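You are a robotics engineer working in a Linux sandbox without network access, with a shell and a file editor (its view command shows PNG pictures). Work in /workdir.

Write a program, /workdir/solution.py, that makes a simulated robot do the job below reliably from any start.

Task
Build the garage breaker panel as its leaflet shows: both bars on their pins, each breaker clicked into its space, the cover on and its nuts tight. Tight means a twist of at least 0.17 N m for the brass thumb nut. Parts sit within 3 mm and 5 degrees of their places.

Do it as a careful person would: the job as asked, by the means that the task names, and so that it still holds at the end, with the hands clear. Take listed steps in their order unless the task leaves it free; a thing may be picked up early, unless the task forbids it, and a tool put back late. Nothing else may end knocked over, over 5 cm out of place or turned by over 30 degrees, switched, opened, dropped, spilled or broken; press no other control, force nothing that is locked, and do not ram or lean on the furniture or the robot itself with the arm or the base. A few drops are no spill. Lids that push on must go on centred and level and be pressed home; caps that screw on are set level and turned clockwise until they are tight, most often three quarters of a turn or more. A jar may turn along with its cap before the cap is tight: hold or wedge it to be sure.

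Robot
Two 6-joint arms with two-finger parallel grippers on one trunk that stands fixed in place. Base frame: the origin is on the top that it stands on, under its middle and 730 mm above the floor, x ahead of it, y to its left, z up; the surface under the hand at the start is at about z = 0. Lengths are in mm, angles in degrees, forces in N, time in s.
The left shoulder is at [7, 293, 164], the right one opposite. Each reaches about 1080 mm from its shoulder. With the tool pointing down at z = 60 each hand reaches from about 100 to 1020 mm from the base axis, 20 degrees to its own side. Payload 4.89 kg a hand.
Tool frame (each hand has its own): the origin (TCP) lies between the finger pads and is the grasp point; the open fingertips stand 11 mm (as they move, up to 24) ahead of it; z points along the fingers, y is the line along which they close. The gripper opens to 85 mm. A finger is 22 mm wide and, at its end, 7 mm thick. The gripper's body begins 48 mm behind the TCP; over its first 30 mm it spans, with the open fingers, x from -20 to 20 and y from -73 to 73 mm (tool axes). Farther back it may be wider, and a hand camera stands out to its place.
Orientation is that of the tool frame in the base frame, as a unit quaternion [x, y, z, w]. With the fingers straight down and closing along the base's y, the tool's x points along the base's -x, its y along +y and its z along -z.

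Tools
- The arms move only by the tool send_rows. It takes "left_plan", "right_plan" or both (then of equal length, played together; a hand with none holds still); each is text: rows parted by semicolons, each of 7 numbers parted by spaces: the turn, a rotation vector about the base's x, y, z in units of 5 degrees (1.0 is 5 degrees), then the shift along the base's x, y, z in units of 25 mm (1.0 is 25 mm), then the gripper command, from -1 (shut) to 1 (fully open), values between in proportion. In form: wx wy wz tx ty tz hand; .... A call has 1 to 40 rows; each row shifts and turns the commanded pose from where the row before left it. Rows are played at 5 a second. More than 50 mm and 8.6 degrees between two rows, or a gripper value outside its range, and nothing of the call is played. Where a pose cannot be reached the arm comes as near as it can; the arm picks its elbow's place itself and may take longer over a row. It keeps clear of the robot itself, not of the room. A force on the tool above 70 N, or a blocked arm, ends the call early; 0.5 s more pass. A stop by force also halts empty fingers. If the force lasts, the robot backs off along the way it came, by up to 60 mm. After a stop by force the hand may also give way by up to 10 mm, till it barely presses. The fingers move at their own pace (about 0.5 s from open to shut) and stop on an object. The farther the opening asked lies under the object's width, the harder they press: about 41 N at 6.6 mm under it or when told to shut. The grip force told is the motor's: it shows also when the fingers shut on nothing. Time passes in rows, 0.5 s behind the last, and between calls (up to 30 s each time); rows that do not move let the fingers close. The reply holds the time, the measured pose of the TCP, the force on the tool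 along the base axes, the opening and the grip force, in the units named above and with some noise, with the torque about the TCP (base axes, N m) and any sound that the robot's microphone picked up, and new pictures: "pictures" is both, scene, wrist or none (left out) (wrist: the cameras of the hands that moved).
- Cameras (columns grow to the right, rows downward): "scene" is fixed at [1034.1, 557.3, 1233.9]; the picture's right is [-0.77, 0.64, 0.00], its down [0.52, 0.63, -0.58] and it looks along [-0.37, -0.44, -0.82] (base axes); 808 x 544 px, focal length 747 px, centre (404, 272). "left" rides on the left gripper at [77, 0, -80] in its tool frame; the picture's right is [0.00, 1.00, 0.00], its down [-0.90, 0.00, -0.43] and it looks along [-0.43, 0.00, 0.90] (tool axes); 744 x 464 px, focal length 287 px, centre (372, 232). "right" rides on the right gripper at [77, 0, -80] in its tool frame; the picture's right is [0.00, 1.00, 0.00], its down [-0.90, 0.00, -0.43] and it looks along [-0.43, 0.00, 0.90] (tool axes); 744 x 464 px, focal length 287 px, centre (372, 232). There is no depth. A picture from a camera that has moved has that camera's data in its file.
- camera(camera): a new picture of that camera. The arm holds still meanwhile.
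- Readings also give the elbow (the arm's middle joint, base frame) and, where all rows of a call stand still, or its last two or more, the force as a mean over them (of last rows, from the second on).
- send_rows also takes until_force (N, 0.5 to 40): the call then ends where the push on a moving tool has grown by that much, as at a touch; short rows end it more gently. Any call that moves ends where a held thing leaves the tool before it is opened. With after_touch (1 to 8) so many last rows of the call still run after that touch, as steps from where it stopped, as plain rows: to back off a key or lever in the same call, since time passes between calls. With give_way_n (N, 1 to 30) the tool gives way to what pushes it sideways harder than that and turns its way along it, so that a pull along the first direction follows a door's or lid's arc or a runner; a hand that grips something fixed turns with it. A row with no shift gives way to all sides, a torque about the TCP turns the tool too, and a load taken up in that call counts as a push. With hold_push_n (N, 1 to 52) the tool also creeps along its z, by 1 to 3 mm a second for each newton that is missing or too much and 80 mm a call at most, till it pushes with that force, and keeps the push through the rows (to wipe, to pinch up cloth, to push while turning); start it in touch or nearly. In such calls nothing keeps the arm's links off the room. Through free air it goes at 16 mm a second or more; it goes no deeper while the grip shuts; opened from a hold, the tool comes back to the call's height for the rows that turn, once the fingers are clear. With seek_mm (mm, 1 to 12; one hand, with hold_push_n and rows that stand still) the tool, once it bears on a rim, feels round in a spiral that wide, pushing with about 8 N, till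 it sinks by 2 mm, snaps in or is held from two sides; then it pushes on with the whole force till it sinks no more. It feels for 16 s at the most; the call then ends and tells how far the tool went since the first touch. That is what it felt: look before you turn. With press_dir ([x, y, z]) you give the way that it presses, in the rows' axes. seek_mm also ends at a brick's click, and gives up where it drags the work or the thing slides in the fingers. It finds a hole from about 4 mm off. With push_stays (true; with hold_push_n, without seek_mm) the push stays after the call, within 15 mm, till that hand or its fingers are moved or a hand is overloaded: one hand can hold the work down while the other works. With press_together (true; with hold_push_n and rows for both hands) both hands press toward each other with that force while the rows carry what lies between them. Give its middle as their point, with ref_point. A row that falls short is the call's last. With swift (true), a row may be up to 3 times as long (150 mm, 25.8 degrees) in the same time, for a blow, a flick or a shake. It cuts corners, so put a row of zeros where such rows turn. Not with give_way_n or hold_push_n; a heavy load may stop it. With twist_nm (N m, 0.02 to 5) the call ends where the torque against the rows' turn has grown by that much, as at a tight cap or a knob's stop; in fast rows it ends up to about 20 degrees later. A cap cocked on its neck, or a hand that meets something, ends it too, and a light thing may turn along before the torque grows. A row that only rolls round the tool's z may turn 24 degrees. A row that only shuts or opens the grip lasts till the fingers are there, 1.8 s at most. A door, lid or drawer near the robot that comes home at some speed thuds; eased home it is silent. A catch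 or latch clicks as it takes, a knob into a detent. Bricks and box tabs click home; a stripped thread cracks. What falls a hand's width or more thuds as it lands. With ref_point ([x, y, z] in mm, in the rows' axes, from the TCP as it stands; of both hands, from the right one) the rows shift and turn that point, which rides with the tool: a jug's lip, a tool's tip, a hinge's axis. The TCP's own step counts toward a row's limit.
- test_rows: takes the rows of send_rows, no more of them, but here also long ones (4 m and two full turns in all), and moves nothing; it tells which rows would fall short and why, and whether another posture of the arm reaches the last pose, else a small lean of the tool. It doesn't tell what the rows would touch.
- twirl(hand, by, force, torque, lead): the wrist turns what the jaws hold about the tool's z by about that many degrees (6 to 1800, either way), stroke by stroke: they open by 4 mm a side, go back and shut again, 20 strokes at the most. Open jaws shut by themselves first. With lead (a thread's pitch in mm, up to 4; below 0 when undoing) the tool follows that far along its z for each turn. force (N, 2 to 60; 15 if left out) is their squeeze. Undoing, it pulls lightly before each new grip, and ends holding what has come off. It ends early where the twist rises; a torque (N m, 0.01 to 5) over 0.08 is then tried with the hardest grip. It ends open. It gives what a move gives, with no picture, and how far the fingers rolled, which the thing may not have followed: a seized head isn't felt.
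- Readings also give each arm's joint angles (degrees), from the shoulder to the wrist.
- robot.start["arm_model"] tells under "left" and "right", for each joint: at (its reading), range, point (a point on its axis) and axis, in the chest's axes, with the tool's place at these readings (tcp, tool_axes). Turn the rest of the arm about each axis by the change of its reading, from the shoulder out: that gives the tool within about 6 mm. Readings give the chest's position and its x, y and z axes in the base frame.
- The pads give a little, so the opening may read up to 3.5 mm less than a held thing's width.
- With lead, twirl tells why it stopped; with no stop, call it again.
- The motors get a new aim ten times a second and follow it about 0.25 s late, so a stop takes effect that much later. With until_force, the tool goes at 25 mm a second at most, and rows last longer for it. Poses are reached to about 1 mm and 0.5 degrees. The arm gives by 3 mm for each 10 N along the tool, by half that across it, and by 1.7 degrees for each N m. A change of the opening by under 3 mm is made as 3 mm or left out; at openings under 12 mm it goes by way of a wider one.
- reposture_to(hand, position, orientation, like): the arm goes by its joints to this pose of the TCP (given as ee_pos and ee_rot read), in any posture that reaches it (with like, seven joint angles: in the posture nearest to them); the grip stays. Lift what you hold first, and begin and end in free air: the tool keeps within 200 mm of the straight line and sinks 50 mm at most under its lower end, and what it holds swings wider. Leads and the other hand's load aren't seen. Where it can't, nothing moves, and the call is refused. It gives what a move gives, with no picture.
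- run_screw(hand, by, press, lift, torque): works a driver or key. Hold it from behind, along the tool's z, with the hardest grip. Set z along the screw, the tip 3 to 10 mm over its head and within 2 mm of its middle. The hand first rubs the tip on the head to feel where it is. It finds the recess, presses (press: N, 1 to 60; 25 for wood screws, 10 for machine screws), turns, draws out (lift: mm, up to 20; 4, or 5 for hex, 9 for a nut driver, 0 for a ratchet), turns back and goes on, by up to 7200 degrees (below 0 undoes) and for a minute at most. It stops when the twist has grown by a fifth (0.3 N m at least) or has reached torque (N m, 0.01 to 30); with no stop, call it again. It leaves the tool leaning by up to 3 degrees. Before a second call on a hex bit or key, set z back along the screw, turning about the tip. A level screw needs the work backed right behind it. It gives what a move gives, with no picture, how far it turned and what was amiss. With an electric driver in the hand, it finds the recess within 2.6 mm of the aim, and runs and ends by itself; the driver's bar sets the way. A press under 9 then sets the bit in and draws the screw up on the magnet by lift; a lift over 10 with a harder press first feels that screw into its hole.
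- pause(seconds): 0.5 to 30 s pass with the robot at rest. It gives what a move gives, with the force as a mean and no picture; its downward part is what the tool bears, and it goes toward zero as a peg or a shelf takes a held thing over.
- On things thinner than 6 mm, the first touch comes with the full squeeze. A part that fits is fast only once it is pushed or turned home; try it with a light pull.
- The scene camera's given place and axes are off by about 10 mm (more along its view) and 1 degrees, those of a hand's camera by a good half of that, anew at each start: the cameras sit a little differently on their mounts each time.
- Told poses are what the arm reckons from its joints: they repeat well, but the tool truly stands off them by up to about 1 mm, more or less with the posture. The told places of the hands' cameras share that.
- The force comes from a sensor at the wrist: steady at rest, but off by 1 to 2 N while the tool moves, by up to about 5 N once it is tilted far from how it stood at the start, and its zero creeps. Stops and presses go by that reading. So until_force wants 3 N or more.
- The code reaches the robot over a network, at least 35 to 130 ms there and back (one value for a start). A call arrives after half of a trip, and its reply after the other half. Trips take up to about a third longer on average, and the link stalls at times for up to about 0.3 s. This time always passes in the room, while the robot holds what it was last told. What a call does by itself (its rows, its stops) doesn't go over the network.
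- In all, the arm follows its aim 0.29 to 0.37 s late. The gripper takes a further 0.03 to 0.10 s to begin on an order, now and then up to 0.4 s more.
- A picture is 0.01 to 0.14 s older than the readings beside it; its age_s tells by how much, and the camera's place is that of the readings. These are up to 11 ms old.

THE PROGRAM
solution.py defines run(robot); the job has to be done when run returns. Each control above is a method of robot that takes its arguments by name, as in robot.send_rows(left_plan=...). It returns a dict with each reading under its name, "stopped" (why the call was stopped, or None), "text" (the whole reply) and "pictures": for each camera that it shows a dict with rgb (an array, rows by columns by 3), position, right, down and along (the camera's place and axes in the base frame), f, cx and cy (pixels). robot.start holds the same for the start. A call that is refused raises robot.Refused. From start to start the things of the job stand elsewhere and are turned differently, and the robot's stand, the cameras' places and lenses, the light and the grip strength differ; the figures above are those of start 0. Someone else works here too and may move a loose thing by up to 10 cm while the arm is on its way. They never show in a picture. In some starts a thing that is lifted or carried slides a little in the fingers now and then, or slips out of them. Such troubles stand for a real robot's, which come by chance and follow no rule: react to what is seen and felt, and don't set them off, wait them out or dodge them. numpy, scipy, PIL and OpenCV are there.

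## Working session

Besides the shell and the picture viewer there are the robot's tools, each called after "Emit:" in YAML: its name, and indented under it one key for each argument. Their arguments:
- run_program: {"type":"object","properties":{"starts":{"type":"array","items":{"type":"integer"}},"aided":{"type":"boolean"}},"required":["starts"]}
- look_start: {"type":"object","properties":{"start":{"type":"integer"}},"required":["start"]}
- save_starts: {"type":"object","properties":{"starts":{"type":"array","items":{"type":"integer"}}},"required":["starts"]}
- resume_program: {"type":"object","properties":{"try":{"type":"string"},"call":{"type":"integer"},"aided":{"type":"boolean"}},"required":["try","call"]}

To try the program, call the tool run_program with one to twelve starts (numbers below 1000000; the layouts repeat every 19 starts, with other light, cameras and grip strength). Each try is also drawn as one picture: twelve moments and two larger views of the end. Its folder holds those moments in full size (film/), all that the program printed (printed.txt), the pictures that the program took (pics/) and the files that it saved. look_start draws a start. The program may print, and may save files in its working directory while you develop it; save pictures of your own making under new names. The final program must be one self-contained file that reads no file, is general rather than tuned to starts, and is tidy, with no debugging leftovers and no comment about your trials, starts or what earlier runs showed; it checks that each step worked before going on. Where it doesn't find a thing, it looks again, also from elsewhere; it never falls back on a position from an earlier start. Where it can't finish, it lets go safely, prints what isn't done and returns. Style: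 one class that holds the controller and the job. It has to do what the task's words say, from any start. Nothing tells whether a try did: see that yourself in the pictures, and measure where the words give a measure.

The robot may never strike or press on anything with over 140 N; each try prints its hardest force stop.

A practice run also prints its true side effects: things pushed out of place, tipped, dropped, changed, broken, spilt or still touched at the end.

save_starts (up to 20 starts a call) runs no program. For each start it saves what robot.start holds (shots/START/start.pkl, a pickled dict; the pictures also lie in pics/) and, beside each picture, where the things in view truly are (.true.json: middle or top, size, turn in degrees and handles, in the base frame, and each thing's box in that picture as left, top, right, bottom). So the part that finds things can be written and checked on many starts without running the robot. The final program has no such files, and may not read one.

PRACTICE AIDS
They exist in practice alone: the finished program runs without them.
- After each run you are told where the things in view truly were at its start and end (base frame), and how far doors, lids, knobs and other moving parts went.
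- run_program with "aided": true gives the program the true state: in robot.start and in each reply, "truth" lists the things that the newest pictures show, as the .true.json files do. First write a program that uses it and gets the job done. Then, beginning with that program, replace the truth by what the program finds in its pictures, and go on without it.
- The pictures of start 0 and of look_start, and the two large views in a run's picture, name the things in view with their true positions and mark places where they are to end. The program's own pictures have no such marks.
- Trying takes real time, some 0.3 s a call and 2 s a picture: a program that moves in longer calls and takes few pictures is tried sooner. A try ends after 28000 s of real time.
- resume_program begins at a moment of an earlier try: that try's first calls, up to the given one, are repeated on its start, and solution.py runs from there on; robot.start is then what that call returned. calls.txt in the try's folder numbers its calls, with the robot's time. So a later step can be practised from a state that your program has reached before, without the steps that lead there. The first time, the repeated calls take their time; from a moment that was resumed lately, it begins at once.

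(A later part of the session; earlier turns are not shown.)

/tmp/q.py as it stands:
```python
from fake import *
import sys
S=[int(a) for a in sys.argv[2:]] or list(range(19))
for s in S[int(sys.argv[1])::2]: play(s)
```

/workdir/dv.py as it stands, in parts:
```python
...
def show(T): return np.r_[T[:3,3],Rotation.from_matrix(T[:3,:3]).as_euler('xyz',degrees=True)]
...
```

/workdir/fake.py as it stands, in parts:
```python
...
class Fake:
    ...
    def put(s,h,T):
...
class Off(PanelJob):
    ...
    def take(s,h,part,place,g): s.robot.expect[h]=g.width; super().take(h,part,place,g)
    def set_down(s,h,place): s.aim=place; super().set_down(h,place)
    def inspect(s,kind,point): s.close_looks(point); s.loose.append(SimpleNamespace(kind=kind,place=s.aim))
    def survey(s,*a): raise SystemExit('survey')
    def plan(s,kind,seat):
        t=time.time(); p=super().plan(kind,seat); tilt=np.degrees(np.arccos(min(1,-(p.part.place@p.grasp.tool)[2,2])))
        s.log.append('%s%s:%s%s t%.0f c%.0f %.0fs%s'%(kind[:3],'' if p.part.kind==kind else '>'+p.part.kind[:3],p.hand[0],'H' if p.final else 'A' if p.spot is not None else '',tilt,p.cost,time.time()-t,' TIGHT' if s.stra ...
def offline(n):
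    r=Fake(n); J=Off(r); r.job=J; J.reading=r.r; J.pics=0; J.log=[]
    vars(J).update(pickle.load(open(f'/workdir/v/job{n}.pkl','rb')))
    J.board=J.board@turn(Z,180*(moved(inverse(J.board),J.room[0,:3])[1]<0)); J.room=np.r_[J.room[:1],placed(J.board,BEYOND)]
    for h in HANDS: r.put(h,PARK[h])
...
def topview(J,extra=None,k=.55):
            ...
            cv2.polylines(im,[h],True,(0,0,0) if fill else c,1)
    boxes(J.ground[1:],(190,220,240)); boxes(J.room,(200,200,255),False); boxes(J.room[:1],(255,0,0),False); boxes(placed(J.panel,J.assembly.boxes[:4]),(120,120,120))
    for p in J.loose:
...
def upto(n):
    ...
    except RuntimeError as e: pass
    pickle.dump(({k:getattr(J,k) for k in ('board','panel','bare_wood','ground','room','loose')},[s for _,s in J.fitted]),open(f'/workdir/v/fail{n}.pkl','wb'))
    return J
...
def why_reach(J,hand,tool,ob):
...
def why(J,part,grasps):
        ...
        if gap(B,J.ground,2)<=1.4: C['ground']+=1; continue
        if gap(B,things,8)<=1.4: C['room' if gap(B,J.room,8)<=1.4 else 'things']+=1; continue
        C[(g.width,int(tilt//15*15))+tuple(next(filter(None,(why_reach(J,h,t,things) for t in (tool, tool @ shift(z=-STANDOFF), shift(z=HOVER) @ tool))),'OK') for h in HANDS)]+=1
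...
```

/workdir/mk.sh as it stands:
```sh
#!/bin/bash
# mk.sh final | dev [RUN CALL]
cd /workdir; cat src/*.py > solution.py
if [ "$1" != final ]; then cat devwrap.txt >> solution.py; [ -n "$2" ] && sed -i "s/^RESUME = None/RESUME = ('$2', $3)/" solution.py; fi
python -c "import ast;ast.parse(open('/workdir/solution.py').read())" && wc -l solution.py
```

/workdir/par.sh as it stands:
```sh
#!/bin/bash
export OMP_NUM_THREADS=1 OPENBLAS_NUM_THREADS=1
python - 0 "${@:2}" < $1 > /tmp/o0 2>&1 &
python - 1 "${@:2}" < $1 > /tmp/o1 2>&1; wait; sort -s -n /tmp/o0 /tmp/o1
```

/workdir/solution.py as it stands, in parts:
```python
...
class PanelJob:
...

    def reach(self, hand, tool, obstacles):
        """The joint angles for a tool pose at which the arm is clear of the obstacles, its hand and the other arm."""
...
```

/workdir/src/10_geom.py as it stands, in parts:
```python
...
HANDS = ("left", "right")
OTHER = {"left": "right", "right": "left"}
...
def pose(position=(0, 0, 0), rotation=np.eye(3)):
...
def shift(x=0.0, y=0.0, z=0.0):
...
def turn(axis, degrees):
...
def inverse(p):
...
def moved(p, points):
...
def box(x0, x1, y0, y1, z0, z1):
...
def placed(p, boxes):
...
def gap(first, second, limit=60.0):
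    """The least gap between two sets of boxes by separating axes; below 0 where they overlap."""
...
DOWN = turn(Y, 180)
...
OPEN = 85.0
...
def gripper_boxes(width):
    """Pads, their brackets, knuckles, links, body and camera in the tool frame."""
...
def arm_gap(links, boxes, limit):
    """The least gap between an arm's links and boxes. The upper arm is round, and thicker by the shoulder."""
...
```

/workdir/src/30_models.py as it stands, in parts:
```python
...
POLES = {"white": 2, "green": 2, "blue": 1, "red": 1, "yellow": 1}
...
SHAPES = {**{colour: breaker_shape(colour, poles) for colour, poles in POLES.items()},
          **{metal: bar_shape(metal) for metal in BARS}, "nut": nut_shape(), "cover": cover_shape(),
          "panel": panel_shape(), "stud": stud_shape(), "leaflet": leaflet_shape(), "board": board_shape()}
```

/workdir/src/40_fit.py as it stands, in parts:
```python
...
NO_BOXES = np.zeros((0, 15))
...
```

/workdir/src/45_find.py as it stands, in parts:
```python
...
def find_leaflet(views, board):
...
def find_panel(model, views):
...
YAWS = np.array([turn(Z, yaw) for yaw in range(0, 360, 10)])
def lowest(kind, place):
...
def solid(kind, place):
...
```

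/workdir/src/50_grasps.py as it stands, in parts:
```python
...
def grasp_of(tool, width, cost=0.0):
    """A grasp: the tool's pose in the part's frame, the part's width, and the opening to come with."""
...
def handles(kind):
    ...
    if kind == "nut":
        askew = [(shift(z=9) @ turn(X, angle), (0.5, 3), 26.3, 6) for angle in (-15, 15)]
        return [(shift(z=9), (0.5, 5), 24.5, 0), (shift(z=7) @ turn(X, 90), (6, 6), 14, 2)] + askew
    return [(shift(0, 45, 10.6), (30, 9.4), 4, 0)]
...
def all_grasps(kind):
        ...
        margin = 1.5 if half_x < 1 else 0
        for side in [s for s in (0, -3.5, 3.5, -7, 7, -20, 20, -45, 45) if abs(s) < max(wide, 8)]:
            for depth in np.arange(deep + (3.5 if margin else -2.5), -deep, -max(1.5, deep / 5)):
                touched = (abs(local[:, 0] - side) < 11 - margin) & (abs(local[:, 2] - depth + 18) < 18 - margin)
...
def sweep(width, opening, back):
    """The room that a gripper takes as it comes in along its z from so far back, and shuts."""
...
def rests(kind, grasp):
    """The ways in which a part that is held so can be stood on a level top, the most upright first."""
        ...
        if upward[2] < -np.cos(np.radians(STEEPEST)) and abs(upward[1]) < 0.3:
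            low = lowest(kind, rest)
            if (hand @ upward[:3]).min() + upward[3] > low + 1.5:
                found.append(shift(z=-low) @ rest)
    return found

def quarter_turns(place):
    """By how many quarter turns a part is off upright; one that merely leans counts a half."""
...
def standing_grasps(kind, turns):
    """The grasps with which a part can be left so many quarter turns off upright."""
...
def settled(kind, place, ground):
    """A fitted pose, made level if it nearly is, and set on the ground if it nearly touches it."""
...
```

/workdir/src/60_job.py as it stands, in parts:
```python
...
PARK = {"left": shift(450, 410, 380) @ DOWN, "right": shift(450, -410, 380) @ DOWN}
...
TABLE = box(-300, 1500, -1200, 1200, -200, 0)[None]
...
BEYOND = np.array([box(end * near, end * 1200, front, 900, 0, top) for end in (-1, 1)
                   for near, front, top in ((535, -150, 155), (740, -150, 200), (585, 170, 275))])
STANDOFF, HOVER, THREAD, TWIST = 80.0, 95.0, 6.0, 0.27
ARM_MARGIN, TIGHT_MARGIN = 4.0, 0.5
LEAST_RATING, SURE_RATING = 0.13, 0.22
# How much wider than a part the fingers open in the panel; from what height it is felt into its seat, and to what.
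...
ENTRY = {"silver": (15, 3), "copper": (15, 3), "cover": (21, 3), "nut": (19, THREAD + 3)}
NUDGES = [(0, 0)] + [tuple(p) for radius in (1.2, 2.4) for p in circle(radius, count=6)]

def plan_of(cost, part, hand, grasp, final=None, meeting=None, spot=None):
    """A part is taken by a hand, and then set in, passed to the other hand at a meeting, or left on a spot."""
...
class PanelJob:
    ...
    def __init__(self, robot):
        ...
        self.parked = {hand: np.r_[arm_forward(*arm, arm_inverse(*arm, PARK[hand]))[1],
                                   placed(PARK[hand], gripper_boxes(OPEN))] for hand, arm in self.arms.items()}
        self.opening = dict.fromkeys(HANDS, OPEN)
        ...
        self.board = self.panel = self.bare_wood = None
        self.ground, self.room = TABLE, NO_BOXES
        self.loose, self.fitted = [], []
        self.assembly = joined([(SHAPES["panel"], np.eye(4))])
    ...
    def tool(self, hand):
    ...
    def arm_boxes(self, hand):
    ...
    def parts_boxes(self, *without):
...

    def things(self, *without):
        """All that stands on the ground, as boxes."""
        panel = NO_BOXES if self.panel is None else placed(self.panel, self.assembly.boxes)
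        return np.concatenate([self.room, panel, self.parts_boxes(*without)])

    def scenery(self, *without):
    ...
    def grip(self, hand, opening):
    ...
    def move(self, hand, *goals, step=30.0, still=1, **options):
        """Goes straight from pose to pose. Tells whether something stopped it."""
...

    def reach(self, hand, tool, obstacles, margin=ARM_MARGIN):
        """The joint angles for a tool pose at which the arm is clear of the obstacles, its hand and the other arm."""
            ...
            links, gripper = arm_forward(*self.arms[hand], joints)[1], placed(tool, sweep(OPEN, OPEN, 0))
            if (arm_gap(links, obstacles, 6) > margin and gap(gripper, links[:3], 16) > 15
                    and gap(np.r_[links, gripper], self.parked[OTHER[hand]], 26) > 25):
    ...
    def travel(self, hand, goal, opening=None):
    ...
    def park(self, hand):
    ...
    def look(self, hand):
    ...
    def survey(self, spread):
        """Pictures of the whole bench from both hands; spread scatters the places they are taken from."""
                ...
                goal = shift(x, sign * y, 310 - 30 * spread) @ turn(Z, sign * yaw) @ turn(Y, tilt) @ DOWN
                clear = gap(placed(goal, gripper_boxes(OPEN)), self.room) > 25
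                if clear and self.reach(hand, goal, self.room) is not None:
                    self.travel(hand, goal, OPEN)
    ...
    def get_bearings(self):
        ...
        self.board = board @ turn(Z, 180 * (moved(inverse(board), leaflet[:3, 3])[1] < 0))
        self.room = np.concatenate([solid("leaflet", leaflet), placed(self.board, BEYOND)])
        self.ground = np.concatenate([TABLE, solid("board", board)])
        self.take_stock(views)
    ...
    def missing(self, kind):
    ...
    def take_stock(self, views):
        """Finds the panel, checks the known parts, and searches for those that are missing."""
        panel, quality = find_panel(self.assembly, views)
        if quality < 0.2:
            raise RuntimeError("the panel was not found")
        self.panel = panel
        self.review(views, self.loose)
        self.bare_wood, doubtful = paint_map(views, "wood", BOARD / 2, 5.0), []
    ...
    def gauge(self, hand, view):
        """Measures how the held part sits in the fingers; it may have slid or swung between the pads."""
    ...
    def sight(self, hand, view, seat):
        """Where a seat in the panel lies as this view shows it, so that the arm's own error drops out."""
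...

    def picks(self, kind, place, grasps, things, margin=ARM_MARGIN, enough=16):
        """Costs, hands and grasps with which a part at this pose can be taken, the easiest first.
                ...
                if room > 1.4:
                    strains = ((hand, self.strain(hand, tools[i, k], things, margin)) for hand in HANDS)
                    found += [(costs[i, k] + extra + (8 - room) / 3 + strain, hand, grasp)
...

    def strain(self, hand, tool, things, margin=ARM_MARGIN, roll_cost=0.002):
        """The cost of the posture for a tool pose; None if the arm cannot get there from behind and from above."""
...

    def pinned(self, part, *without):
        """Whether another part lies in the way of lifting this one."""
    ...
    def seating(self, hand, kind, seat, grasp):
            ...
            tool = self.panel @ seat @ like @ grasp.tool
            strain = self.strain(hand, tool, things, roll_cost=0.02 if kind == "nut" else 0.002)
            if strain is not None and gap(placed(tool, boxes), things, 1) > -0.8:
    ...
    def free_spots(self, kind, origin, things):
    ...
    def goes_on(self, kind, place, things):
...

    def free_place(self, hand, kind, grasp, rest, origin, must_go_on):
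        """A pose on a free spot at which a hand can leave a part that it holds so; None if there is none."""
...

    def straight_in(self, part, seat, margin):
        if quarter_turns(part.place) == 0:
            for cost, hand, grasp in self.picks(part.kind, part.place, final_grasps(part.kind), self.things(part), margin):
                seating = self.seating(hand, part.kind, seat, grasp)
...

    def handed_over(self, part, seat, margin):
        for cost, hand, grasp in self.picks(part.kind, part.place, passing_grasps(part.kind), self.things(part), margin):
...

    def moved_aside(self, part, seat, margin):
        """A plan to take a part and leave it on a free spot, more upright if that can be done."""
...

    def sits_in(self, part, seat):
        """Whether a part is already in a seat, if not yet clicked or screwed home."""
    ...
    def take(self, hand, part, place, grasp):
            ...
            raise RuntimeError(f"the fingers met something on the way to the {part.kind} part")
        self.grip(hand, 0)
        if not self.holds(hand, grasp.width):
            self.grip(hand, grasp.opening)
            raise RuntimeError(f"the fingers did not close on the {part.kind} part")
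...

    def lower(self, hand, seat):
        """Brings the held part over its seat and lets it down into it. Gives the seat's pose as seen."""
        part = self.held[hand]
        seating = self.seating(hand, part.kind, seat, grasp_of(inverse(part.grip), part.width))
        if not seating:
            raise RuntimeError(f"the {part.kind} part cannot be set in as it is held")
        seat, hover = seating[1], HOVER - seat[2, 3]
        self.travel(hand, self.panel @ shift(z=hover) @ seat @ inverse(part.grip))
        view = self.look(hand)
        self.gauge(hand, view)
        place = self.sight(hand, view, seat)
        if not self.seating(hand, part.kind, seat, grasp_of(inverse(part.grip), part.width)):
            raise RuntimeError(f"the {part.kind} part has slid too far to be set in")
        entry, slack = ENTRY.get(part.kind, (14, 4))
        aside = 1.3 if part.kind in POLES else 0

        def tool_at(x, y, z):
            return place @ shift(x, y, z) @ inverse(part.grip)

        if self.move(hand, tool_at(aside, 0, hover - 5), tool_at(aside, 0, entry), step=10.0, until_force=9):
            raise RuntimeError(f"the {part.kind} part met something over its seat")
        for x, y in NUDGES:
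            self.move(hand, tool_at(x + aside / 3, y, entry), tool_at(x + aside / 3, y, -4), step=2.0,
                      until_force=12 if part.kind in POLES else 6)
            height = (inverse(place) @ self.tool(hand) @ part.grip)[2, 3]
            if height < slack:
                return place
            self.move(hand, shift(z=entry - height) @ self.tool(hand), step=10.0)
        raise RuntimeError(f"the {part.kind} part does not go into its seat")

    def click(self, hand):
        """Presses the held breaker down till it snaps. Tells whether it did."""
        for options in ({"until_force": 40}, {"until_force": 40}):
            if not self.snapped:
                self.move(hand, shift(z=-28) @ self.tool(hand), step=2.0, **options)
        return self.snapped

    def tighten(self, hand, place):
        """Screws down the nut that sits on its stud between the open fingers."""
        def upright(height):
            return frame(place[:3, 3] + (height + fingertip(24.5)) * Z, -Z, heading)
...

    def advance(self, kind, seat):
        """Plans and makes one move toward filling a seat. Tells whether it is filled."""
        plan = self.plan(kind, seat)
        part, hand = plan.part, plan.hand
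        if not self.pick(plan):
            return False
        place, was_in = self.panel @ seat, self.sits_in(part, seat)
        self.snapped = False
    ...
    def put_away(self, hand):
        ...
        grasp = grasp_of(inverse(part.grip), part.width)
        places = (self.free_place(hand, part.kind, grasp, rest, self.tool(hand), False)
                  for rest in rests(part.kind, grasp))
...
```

View /workdir/v/a.png

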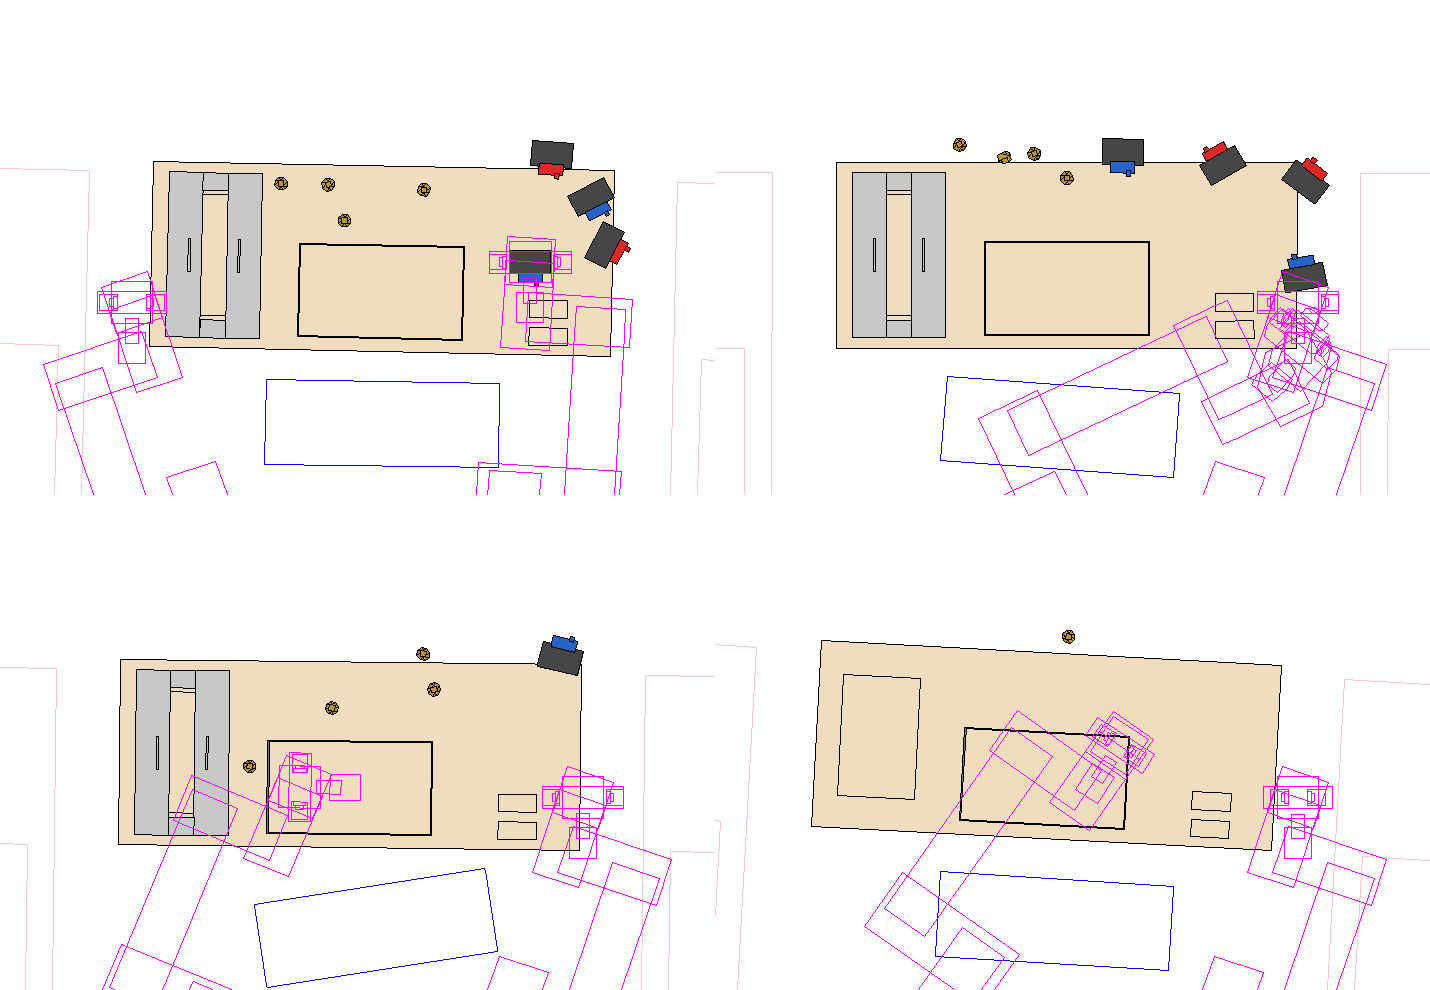

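```bash
cd /workdir
python - <<'E'
def rep(f,a,b,n=1):
    s=open(f).read(); assert s.count(a)==n,(a,s.count(a)); open(f,'w').write(s.replace(a,b))
def between(f,a,b,new):
    s=open(f).read(); i=s.index(a); j=s.index(b,i); open(f,'w').write(s[:i]+new+s[j:])
G='src/50_grasps.py'; J='src/60_job.py'
rep(J,"def reach(self, hand, tool, obstacles, margin=ARM_MARGIN):","def reach(self, hand, tool, obstacles):")
rep(J,"> margin and","> max(0, 4 - self.setbacks) and")
rep(J,"ARM_MARGIN, TIGHT_MARGIN = 4.0, 0.5\n","")
rep(J,"STANDOFF, HOVER, THREAD, TWIST = 80.0, 95.0, 6.0, 0.27","STANDOFF, HOVER, THREAD, TWIST, LEAFLET_SLIDE = 80.0, 95.0, 6.0, 0.27, 36.0")
rep(J,"things, margin=ARM_MARGIN, enough=16):","things, enough=16):")
rep(J,"tools[i, k], things, margin)","tools[i, k], things)")
between(J,"    def strain(","    def pinned(",'''    def strain(self, hand, tool, things, roll_cost=0.002):
        """The cost of the posture for a tool pose; None if the arm cannot get there from behind and from above."""
        ways = (tool @ shift(z=-STANDOFF), shift(z=HOVER) @ tool, tool @ shift(z=-STANDOFF / 2))
        joints = self.reach(hand, tool, things)
        if joints is None or any(self.reach(hand, way, things) is None for way in ways):
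            return None
        return abs(joints[[0, 1, 5]]) @ (0.01, 0.01, roll_cost)

''')
rep(J,"things, roll_cost=0.02 if","things, 0.02 if")
rep(J,"def straight_in(self, part, seat, margin):","def straight_in(self, part, seat):")
rep(J,"def handed_over(self, part, seat, margin):","def handed_over(self, part, seat):")
rep(J,"self.things(part), margin):","self.things(part)):",2)
between(J,"    def free_place(","    def straight_in(",'''    def free_place(self, hand, kind, grasp, rest, origin, must_go_on=True, keep_free=NO_BOXES):
        """A pose on a free spot at which a hand can leave a part that it holds so; None if there is none."""
        things, fingers, tries = self.things(), sweep(grasp.width, grasp.width + 11, STANDOFF), 0
        for spot, yaw in itertools.product(self.free_spots(kind, origin, np.r_[things, keep_free])[:40], YAWS[::3]):
            place = spot @ yaw @ rest
            boxes = placed(place @ grasp.tool, fingers)
            if (gap(boxes, things, 6) > 5 and gap(boxes, self.ground, 2) > 1.4
                    and self.strain(hand, place @ grasp.tool, things) is not None):
                if not must_go_on or self.goes_on(kind, place, things):
                    return place
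                tries += 1
                if tries > 20:
                    break
        return None

''')
between(J,"    def moved_aside(","    def sits_in(",'''    def moved_aside(self, part, keep_free=NO_BOXES):
        """A plan to take a part and leave it on a free spot, more upright if that can be done."""
        now = int(quarter_turns(part.place) + 0.5)
        for turns in range(min(1, now) if part.kind in POLES else 0, now + 1):
            picks = self.picks(part.kind, part.place, standing_grasps(part.kind, turns), self.things(part))
            options = [(cost + 2 * (1 + (rest @ grasp.tool)[2, 2]), hand, grasp, rest) for cost, hand, grasp in picks
                       for rest in rests(part.kind, grasp) if quarter_turns(rest) == turns]
            for cost, hand, grasp, rest in sorted(options, key=lambda o: o[0])[:8]:
                spot = self.free_place(hand, part.kind, grasp, rest, part.place, keep_free=keep_free)
                if spot is not None:
                    return plan_of(cost + 5 * turns, part, hand, grasp, spot=spot)
        return None

    def cleared(self, part):
        """A plan to move a neighbour that is in a part's way, best one whose going alone frees it."""
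        def apart(other):
            return gap(solid(part.kind, part.place), solid(other.kind, other.place), 80)

        def frees(*others):
            grasps = standing_grasps(part.kind, int(quarter_turns(part.place) + 0.5))
            return not self.pinned(part, *others) and bool(
                self.picks(part.kind, part.place, grasps, self.things(part, *others), enough=1))

        near = [p for p in self.loose if p is not part and p.kind != "cover" and apart(p) < 80]
        if not near or not frees(*near):
            return None
        around = placed(pose(solid(part.kind, part.place)[0, :3]), box(-110, 110, -110, 110, -50, 50)[None])
        plans = (self.moved_aside(other, around) for other in sorted(near, key=lambda p: apart(p) - 80 * frees(p))
                 if not self.pinned(other))
        return next(filter(None, plans), None)

    def plan(self, kind, seat):
        """The next thing to do toward filling a seat; None if no part can be taken."""
        parts = [p for p in self.loose if p.kind == kind]
        if not parts:
            raise RuntimeError(f"no {kind} part is in sight")
        free = [p for p in parts if self.sits_in(p, seat)] or [p for p in parts if not self.pinned(p)]
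        for way, candidates in ((lambda p: self.straight_in(p, seat), free), (lambda p: self.handed_over(p, seat), free),
                                (self.moved_aside, free), (self.cleared, parts)):
            plans = list(filter(None, map(way, candidates)))
            if plans:
                return min(plans, key=lambda plan: plan.cost)
        return None

''')
rep(J,"""        self.ground, self.room = TABLE, NO_BOXES
""","""        self.leaflet = self.leaflet_home = None
        self.ground = TABLE
""")
rep(J,'''    def things(self, *without):
        """All that stands on the ground, as boxes."""
        panel = NO_BOXES if self.panel is None else placed(self.panel, self.assembly.boxes)
        return np.concatenate([self.room, panel, self.parts_boxes(*without)])
''','''    def things(self, *without):
        """All that stands on the ground, as boxes."""
        fixed = ((self.leaflet, SHAPES["leaflet"].boxes), (self.board, BEYOND), (self.panel, self.assembly.boxes))
        return np.concatenate([placed(*entry) for entry in fixed if entry[0] is not None] + [self.parts_boxes(*without)])
''')
rep(J,"""                clear = gap(placed(goal, gripper_boxes(OPEN)), self.room) > 25
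                if clear and self.reach(hand, goal, self.room) is not None:""","""                clear = gap(placed(goal, gripper_boxes(OPEN)), self.things()) > 25
                if clear and self.reach(hand, goal, self.things()) is not None:""")
rep(J,"""        self.room = np.concatenate([solid("leaflet", leaflet), placed(self.board, BEYOND)])
""","""        self.leaflet_home = leaflet
""")
rep(J,'''        """Finds the panel, checks the known parts, and searches for those that are missing."""
        panel, quality = find_panel(self.assembly, views)
        if quality < 0.2:
            raise RuntimeError("the panel was not found")
        self.panel = panel
''','''        """Finds the leaflet and the panel, checks the known parts, and searches for those that are missing."""
        leaflet, leaflet_quality = find_leaflet(views, self.board)
        panel, quality = find_panel(self.assembly, views)
        if leaflet_quality < 0.3 or quality < 0.2:
            raise RuntimeError("the leaflet or the panel was not found")
        self.leaflet, self.panel = leaflet, panel
''')
rep(J,"""        plan = self.plan(kind, seat)
        part, hand""","""        plan = self.plan(kind, seat)
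        if not plan:
            self.make_room(kind, seat)
            return False
        part, hand""")
rep(J,"    def advance(self",'''    def slide_leaflet(self, length):
        """Pushes the leaflet along its bottom edge with the back of a shut finger."""
        way, things, options = np.sign(length), self.things(), []
        for hand, yaw in itertools.product(HANDS, (90, -90)):
            start = self.leaflet @ shift(-240 * way, 62, 124) @ turn(Z, yaw) @ DOWN
            end = shift(*self.leaflet[:3, 0] * (length + 15 * way)) @ start
            fingers, strain = placed(start, gripper_boxes(0)), self.strain(hand, start, things)
            if strain is not None and gap(fingers, things) > 10 and self.reach(hand, end, self.parts_boxes()) is not None:
                options.append((strain, hand, start, end))
        if not options:
            raise RuntimeError("the leaflet is in the way and cannot be reached")
        _, hand, start, end = min(options, key=lambda o: o[0])
        self.park(OTHER[hand])
        self.travel(hand, start, 0.0)
        self.move(hand, end, step=4.0, until_force=15)
        self.move(hand, start, step=15.0)
        self.leaflet = self.leaflet @ shift(length)
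        self.park(hand)
        self.take_stock(self.survey(0))

    def make_room(self, kind, seat):
        """Slides the leaflet a little to one side of its place, if an arm then gets past it to a part."""
        here = self.leaflet
        for side in (-1, 1):
            length = (inverse(here) @ self.leaflet_home)[0, 3] + side * LEAFLET_SLIDE
            self.leaflet = here @ shift(length)
            helps = abs(length) > 8 and self.plan(kind, seat)
            self.leaflet = here
            if helps:
                return self.slide_leaflet(length)
        raise RuntimeError(f"no {kind} part can be taken")

    def advance(self''')
rep(J,"""                                   placed(PARK[hand], gripper_boxes(OPEN))]""","""                                   placed(PARK[hand], sweep(OPEN, OPEN, 0)), beneath(PARK[hand])]""")
rep(J,"def plan_of(",'''def beneath(place):
    """The column of air under a pose."""
    return placed(shift(*place[:2, 3]), box(-40, 40, -40, 40, 200, place[2, 3])[None])


def plan_of(''')
rep(J,"self.free_place(hand, part.kind, grasp, rest, self.tool(hand), False)","self.free_place(hand, part.kind, grasp, rest, self.tool(hand), must_go_on=False)")
rep(G,"""        askew = [(shift(z=9) @ turn(X, angle), (0.5, 3), 26.3, 6) for angle in (-15, 15)]
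""","")
rep(G," + askew","")
rep(G,"(0, -3.5, 3.5, -7, 7, -20","(0, -2.5, 2.5, -5, 5, -7.5, 7.5, -20")
rep(G,"-max(1.5, deep / 5)","-max(1 if margin else 2, deep / 5)")
rep(G,"""            low = lowest(kind, rest)
            if (hand @ upward[:3]).min() + upward[3] > low + 1.5:
                found.append(shift(z=-low) @ rest)
""","""            low, hand_low = lowest(kind, rest), (hand @ upward[:3]).min() + upward[3]
            if hand_low > low + 0.3:
                found.append(shift(z=max(-low, 1.5 - hand_low)) @ rest)
""")
s=open('fake.py').read()
s=s.replace("""J.board=J.board@turn(Z,180*(moved(inverse(J.board),J.room[0,:3])[1]<0)); J.room=np.r_[J.room[:1],placed(J.board,BEYOND)]""",
"""J.board=J.board@turn(Z,180*(moved(inverse(J.board),J.room[0,:3])[1]<0)); J.leaflet=J.leaflet_home=pose(J.room[0,:3],J.room[0,6:].reshape(3,3))@inverse(pose(SHAPES['leaflet'].boxes[0,:3],SHAPES['leaflet'].boxes[0,6:].reshape(3,3))); del J.room""")
s=s.replace("def survey(s,*a): raise SystemExit('survey')","def take_stock(s,*a): s.log.append('SLIDE %.0f'%(inverse(s.leaflet_home)@s.leaflet)[0,3])")
s=s.replace("p=super().plan(kind,seat); tilt","p=super().plan(kind,seat)\n        if not p: s.log.append('%s NONE %.0fs'%(kind,time.time()-t)); return p\n        tilt")
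s=s.replace("boxes(J.room,(200,200,255),False); boxes(J.room[:1],(255,0,0),False)","boxes(placed(J.board,BEYOND),(200,200,255),False); boxes(J.things()[:1],(255,0,0),False)")
s=s.replace("'ground','room','loose'","'ground','leaflet','loose'").replace("'room' if gap(B,J.room,8)","'room' if gap(B,J.things()[:7],8)")
s=s.replace("s.aim=place;","s.aim=settled(s.held[h].kind,place,s.ground);")
open('fake.py','w').write(s)
E
cp plan_test.txt /tmp/q.py; time timeout 570 ./par.sh /tmp/q.py 4 12 14 18 2 6 7 1 10 8| sed -E 's/(sil|cop|whi|blu|red|yel|gre|cov|nut):[lr]H? t[0-9]+ c[0-9]+ [0-4]s;? //g'
```

```text
1 OK 20s rows 2428 calls 285 pics 74 cop:rA t0 c5 1s; yel:rA t15 c9 1s; nut:rA t4 c3 0s; {}
2 FAIL the leaflet is in the way and cannot be reached 29s rows 2229 calls 251 pics 62 nut:rA t15 c3 6s; nut NONE 1s; nut:lA t4 c2 0s {}
4 FAIL the leaflet is in the way and cannot be reached 14s rows 185 calls 20 pics 6 white NONE 8s; white NONE 5s; {}
6 OK 21s rows 2624 calls 290 pics 75 nut:rA t15 c2 1s; nut:lA t60 c13 0s; nut:lA t30 c5 0s; {}
7 OK 20s rows 2493 calls 294 pics 79 blu:rA t6 c8 1s; nut:rA t4 c2 1s; nut:lA t15 c9 0s; nut:lA t30 c5 0s; {}
8 OK 36s rows 2345 calls 270 pics 69 nut:rA t4 c2 9s; nut:rA t45 c5 11s; {('hand', 'lift'): -0.6}
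10 OK 26s rows 2645 calls 313 pics 81 yel>blu:rA t15 c8 2s; yel:rA t17 c9 1s; blu:rA t11 c9 1s; nut:lA t30 c4 1s; {}
12 OK 68s rows 2878 calls 321 pics 85 blu:rA t17 c9 1s; nut:lA t15 c3 18s; nut:lA t60 c6 12s; nut:rA t26 c11 1s; nut:rA t30 c7 0s; {}
14 FAIL the leaflet is in the way and cannot be reached 33s rows 1777 calls 196 pics 52 cop:rA t0 c3 1s; yel:rA t18 c10 4s; red:rA t19 c9 3s; red NONE 3s; red NONE 2s; {}
18 OK 28s rows 2842 calls 330 pics 89 red:rA t13 c8 1s; nut:rA t15 c6 1s; nut:rA t30 c6 0s; nut:rA t60 c13 0s; nut:lA t0 c6 5s; nut:rA t30 c8 0s; {}
real	2m54.268s
user	4m53.581s
sys	0m0.545s
```

```bash
cd /workdir && cat > /tmp/t.py <<'E'
from fake import *
for s in range(19):
    J=offline(s); th=J.things(); out=[]
    for way in (1,-1):
        for hand,yaw in itertools.product(HANDS,(90,-90)):
            st=J.leaflet@shift(-240*way,62,124)@turn(Z,yaw)@DOWN
            w=[why_reach(J,hand,t,th) for t in (st,shift(z=95)@st)]
            out.append('%s%d:%s/%s g%.0f'%(hand[0],yaw,w[0],w[1],gap(placed(st,gripper_boxes(0)),th)))
        out.append('|')
    print(s,show(J.leaflet).round()[[0,1,5]],*out)
E
python - < /tmp/t.py
```

```text
0 [295.  54.  79.] l90:parked/parked g2 l-90:parked/parked g2 r90:None/None g2 r-90:None/None g2 | l90:None/None g2 l-90:None/None g2 r90:None/None g2 r-90:None/None g2 |
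1 [350. -80.  99.] l90:None/parked g2 l-90:None/parked g2 r90:None/None g2 r-90:None/None g2 | l90:None/None g2 l-90:None/None g2 r90:None/None g2 r-90:None/None g2 |
2 [323.  32.  95.] l90:None/None g2 l-90:parked/None g2 r90:None/None g2 r-90:None/None g2 | l90:None/None g2 l-90:None/None g2 r90:None/None g2 r-90:parked/parked g2 |
3 [311. 113.  80.] l90:None/None g2 l-90:None/None g2 r90:None/None g2 r-90:None/None g2 | l90:None/None g2 l-90:None/None g2 r90:parked/parked g2 r-90:parked/parked g2 |
4 [306. -46.  89.] l90:None/None g2 l-90:parked/parked g2 r90:ik/ik g2 r-90:None/None g2 | l90:None/None g2 l-90:None/None g2 r90:None/None g2 r-90:None/None g2 |
5 [385. -41.  79.] l90:None/None g2 l-90:parked/None g2 r90:None/None g2 r-90:None/None g2 | l90:ik/ik g2 l-90:None/None g2 r90:None/None g2 r-90:None/None g2 |
6 [598. -76. -90.] l90:None/None g2 l-90:None/None g2 r90:None/None g2 r-90:None/None g2 | l90:ik/ik g2 l-90:ik/ik g2 r90:None/None g2 r-90:ik/ik g2 |
7 [346. 100.  85.] l90:None/None g2 l-90:None/None g2 r90:None/None g2 r-90:None/None g2 | l90:None/None g2 l-90:None/None g2 r90:parked/parked g2 r-90:parked/parked g2 |
8 [304.  31.  89.] l90:None/None g2 l-90:parked/parked g2 r90:None/None g2 r-90:None/None g2 | l90:ik/ik g2 l-90:None/None g2 r90:None/None g2 r-90:parked/parked g2 |
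9 [389. -55.  81.] l90:None/None g2 l-90:None/None g2 r90:None/None g2 r-90:None/None g2 | l90:ik/ik g2 l-90:None/None g2 r90:None/None g2 r-90:None/None g2 |
10 [383.  78.  97.] l90:None/None g2 l-90:None/None g2 r90:None/None g2 r-90:None/None g2 | l90:ik/ik g2 l-90:None/None g2 r90:parked/parked g2 r-90:None/None g2 |
11 [308.  36.  93.] l90:None/None g2 l-90:parked/parked g2 r90:None/None g2 r-90:None/None g2 | l90:ik/ik g2 l-90:None/None g2 r90:None/None g2 r-90:parked/parked g2 |
12 [300.  16.  86.] l90:parked/None g2 l-90:parked/parked g2 r90:None/None g2 r-90:None/None g2 | l90:ik/ik g2 l-90:None/None g2 r90:None/None g2 r-90:parked/parked g2 |
13 [325.   8.  91.] l90:None/None g2 l-90:parked/None g2 r90:None/None g2 r-90:None/None g2 | l90:None/None g2 l-90:None/None g2 r90:None/None g2 r-90:parked/parked g2 |
14 [289. -22.  99.] l90:None/None g2 l-90:parked/None g2 r90:ik/ik g2 r-90:None/None g2 | l90:None/None g2 l-90:None/None g2 r90:parked/parked g2 r-90:parked/parked g2 |
15 [322.  18.  93.] l90:None/None g2 l-90:parked/None g2 r90:None/None g2 r-90:None/None g2 | l90:None/None g2 l-90:None/None g2 r90:None/None g2 r-90:parked/parked g2 |
16 [308. 105.  86.] l90:None/None g2 l-90:None/None g2 r90:None/None g2 r-90:None/None g2 | l90:None/None g2 l-90:None/None g2 r90:None/parked g2 r-90:parked/parked g2 |
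17 [363.  43.  84.] l90:None/None g2 l-90:None/None g2 r90:None/None g2 r-90:None/None g2 | l90:ik/ik g2 l-90:None/None g2 r90:None/None g2 r-90:None/None g2 |
18 [302.  28.  86.] l90:None/None g2 l-90:parked/parked g2 r90:None/None g2 r-90:None/None g2 | l90:ik/ik g2 l-90:None/None g2 r90:None/None g2 r-90:parked/parked g2 |
```

```bash
cd /workdir && python - <<'E'
def rep(f,a,b,n=1):
    s=open(f).read(); assert s.count(a)==n,(a,s.count(a)); open(f,'w').write(s.replace(a,b))
J='src/60_job.py'
rep(J,"start = self.leaflet @ shift(-240 * way, 62, 124) @ turn(Z, yaw) @ DOWN","start = self.leaflet @ shift(-245 * way, 58, 119) @ turn(X, 30) @ turn(Z, yaw) @ DOWN")
rep(J,"(length + 15 * way)","(length + 20 * way)")
E
cp plan_test.txt /tmp/q.py; time timeout 570 ./par.sh /tmp/q.py 4 14 2 12 | sed -E 's/(sil|cop|whi|blu|red|yel|gre|cov|nut):[lr]H? t[0-9]+ c[0-9]+ [0-4]s;? //g'
```

```text
2 OK 31s rows 2619 calls 296 pics 82 nut:rA t15 c3 6s; nut NONE 1s; nut:lA t4 c2 0s; SLIDE -36; nut:lA t4 c2 0s; {('hand', 'make_room>slide_leaflet'): -18.0}
4 OK 39s rows 2281 calls 262 pics 71 white NONE 8s; white NONE 5s; SLIDE 36; {('hand', 'make_room>slide_leaflet'): -19.3}
12 OK 55s rows 2878 calls 321 pics 85 blu:rA t17 c9 1s; nut:lA t15 c3 17s; nut:lA t60 c6 12s; nut:rA t26 c11 1s; nut:rA t30 c7 0s; {}
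14 OK 44s rows 2719 calls 313 pics 87 cop:rA t0 c3 1s; yel:rA t18 c10 4s; red:rA t19 c9 3s; red NONE 3s; red NONE 2s; SLIDE 36; {('hand', 'make_room>slide_leaflet>travel'): -0.2, ('hand', 'make_room>slide_leaflet'): -16.0}
real	1m40.266s
user	2m45.412s
sys	0m0.380s
```

```bash
cd /workdir && python - <<'E'
def rep(f,a,b,n=1):
    s=open(f).read(); assert s.count(a)==n,(a,s.count(a)); open(f,'w').write(s.replace(a,b))
J='src/60_job.py'
rep(J,"        self.travel(hand, start, 0.0)\n","        self.grip(hand, 0)\n        self.travel(hand, start)\n")
E
cat > /tmp/p.py <<'E'
from fake import *
import sys
for s in list(range(19))[int(sys.argv[1])::2]:
    K=offline(s); th=K.things()[:7]
    r=Fake(s); J=Off(r); r.job=J; J.reading=r.r; J.pics=0
    W={}; put=r.put; stage=['start']
    def put2(h,T):
        put(h,T); B=J.arm_boxes(h)
        for k,g in (('links',arm_gap(B[:6],th,60)),('hand',gap(B[6:],th,60))):
            if g<W.get((stage[0],k),(99,))[0]: W[stage[0],k]=(round(float(g)),h[0],T[:3,3].round().astype(int).tolist())
    r.put=put2
    for hand in sorted(HANDS, key=lambda h: -abs(J.tool(h)[1, 3])):
        J.move(hand, shift(z=PARK[hand][2, 3] - J.tool(hand)[2, 3]) @ J.tool(hand)); J.park(hand)
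    stage[0]='survey'; J.survey(0); stage[0]='again'; J.survey(.3); J.survey(.3)
    print(s,{k:v for k,v in W.items() if v[0]<20})
E
time ./par.sh /tmp/p.py
```

```text
0 {}
1 {}
2 {}
3 {}
4 {}
5 {}
6 {}
7 {}
8 {}
9 {}
10 {}
11 {}
12 {}
13 {}
14 {}
15 {}
16 {}
17 {}
18 {}
real	0m27.551s
user	0m51.467s
sys	0m0.226s
```

```bash
cd /workdir && python - <<'E'
def between(f,a,b,new):
    s=open(f).read(); i=s.index(a); j=s.index(b,i); open(f,'w').write(s[:i]+new+s[j:])
J='src/60_job.py'
between(J,"    def lower(","    def click(",'''    def lower(self, hand, seat):
        """Brings the held part over its seat and lets it down into it. Gives the seat's pose as seen."""
        part = self.held[hand]
        seating = self.seating(hand, part.kind, seat, grasp_of(inverse(part.grip), part.width))
        if not seating:
            raise RuntimeError(f"the {part.kind} part cannot be set in as it is held")
        seat, hover = seating[1], HOVER - seat[2, 3]
        self.travel(hand, self.panel @ shift(z=hover) @ seat @ inverse(part.grip))
        for nudges in (NUDGES[:7], NUDGES):
            view = self.look(hand)
            self.gauge(hand, view)
            place = self.sight(hand, view, seat)
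            if not self.seating(hand, part.kind, seat, grasp_of(inverse(part.grip), part.width)):
                raise RuntimeError(f"the {part.kind} part has slid too far to be set in")
            if self.feel_in(hand, place, hover, nudges):
                return place
        raise RuntimeError(f"the {part.kind} part does not go into its seat")

    def feel_in(self, hand, place, hover, nudges):
        """Lets the held part down at each nudge in turn till it sinks into its seat; else rises again."""
        part = self.held[hand]
        entry, slack = ENTRY.get(part.kind, (14, 4))
        aside, force = (1.3, 12) if part.kind in POLES else (0, 6)

        def tool_at(x, y, z):
            return place @ shift(x, y, z) @ inverse(part.grip)

        if not self.move(hand, tool_at(aside, 0, hover - 5), tool_at(aside, 0, entry), step=10.0, until_force=9):
            for x, y in nudges:
                self.move(hand, tool_at(x + aside / 3, y, entry), tool_at(x + aside / 3, y, -4), step=2.0,
                          until_force=force)
                height = (inverse(place) @ self.tool(hand) @ part.grip)[2, 3]
                if height < slack:
                    return True
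                self.move(hand, shift(z=entry - height) @ self.tool(hand), step=10.0)
        height = (inverse(place) @ self.tool(hand) @ part.grip)[2, 3]
        self.move(hand, shift(z=hover - height) @ self.tool(hand), step=10.0, still=2)
        return False

''')
s=open('devwrap.txt').read()
s=s.replace("""        p = super().plan(kind, seat)
""","""        t = time.time(); p = super().plan(kind, seat)
        if not p:
            log("PLAN call", SPY.n, "step", len(s.fitted), kind, "NONE", "%.0fs" % (time.time() - t)); return p
""")
s=s.replace("""        pickle.dump(state(s), open("state_%d.pkl" % SPY.n, "wb"))
""","""        if sys._getframe(1).f_code.co_name == "advance": pickle.dump(state(s), open("state_%d.pkl" % SPY.n, "wb"))
""")
s=s.replace("""            heard = re.findall(r"heard: [^\\n]*", r["text"])
""","""            heard = re.findall(r"heard: [^\\n]*", r["text"]) + re.findall(r"[^\\n.]*leant[^\\n.]*", r["text"])
""")
s=s.replace("""    def advance(s, kind, seat):""","""    def take_stock(s, views):
        super().take_stock(views); log("STOCK leaflet", six(s.leaflet), "panel", six(s.panel), "missing", {k: s.missing(k) for k in NAMES if s.missing(k)})
    def advance(s, kind, seat):""")
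open('devwrap.txt','w').write(s)
E
cp plan_test.txt /tmp/q.py; ./par.sh /tmp/q.py 0 14 | sed -E 's/(sil|cop|whi|blu|red|yel|gre|cov|nut):[lr]H? t[0-9]+ c[0-9]+ [0-4]s;? //g'; ./mk.sh dev
```

```text
0 OK 33s rows 2156 calls 250 pics 60 {}
14 OK 45s rows 2721 calls 314 pics 87 cop:rA t0 c3 1s; yel:rA t18 c10 4s; red:rA t19 c9 3s; red NONE 3s; red NONE 2s; SLIDE 36; {('hand', 'make_room>slide_leaflet>travel'): -0.2, ('hand', 'make_room>slide_leaflet'): -16.0}
1934 solution.py
```

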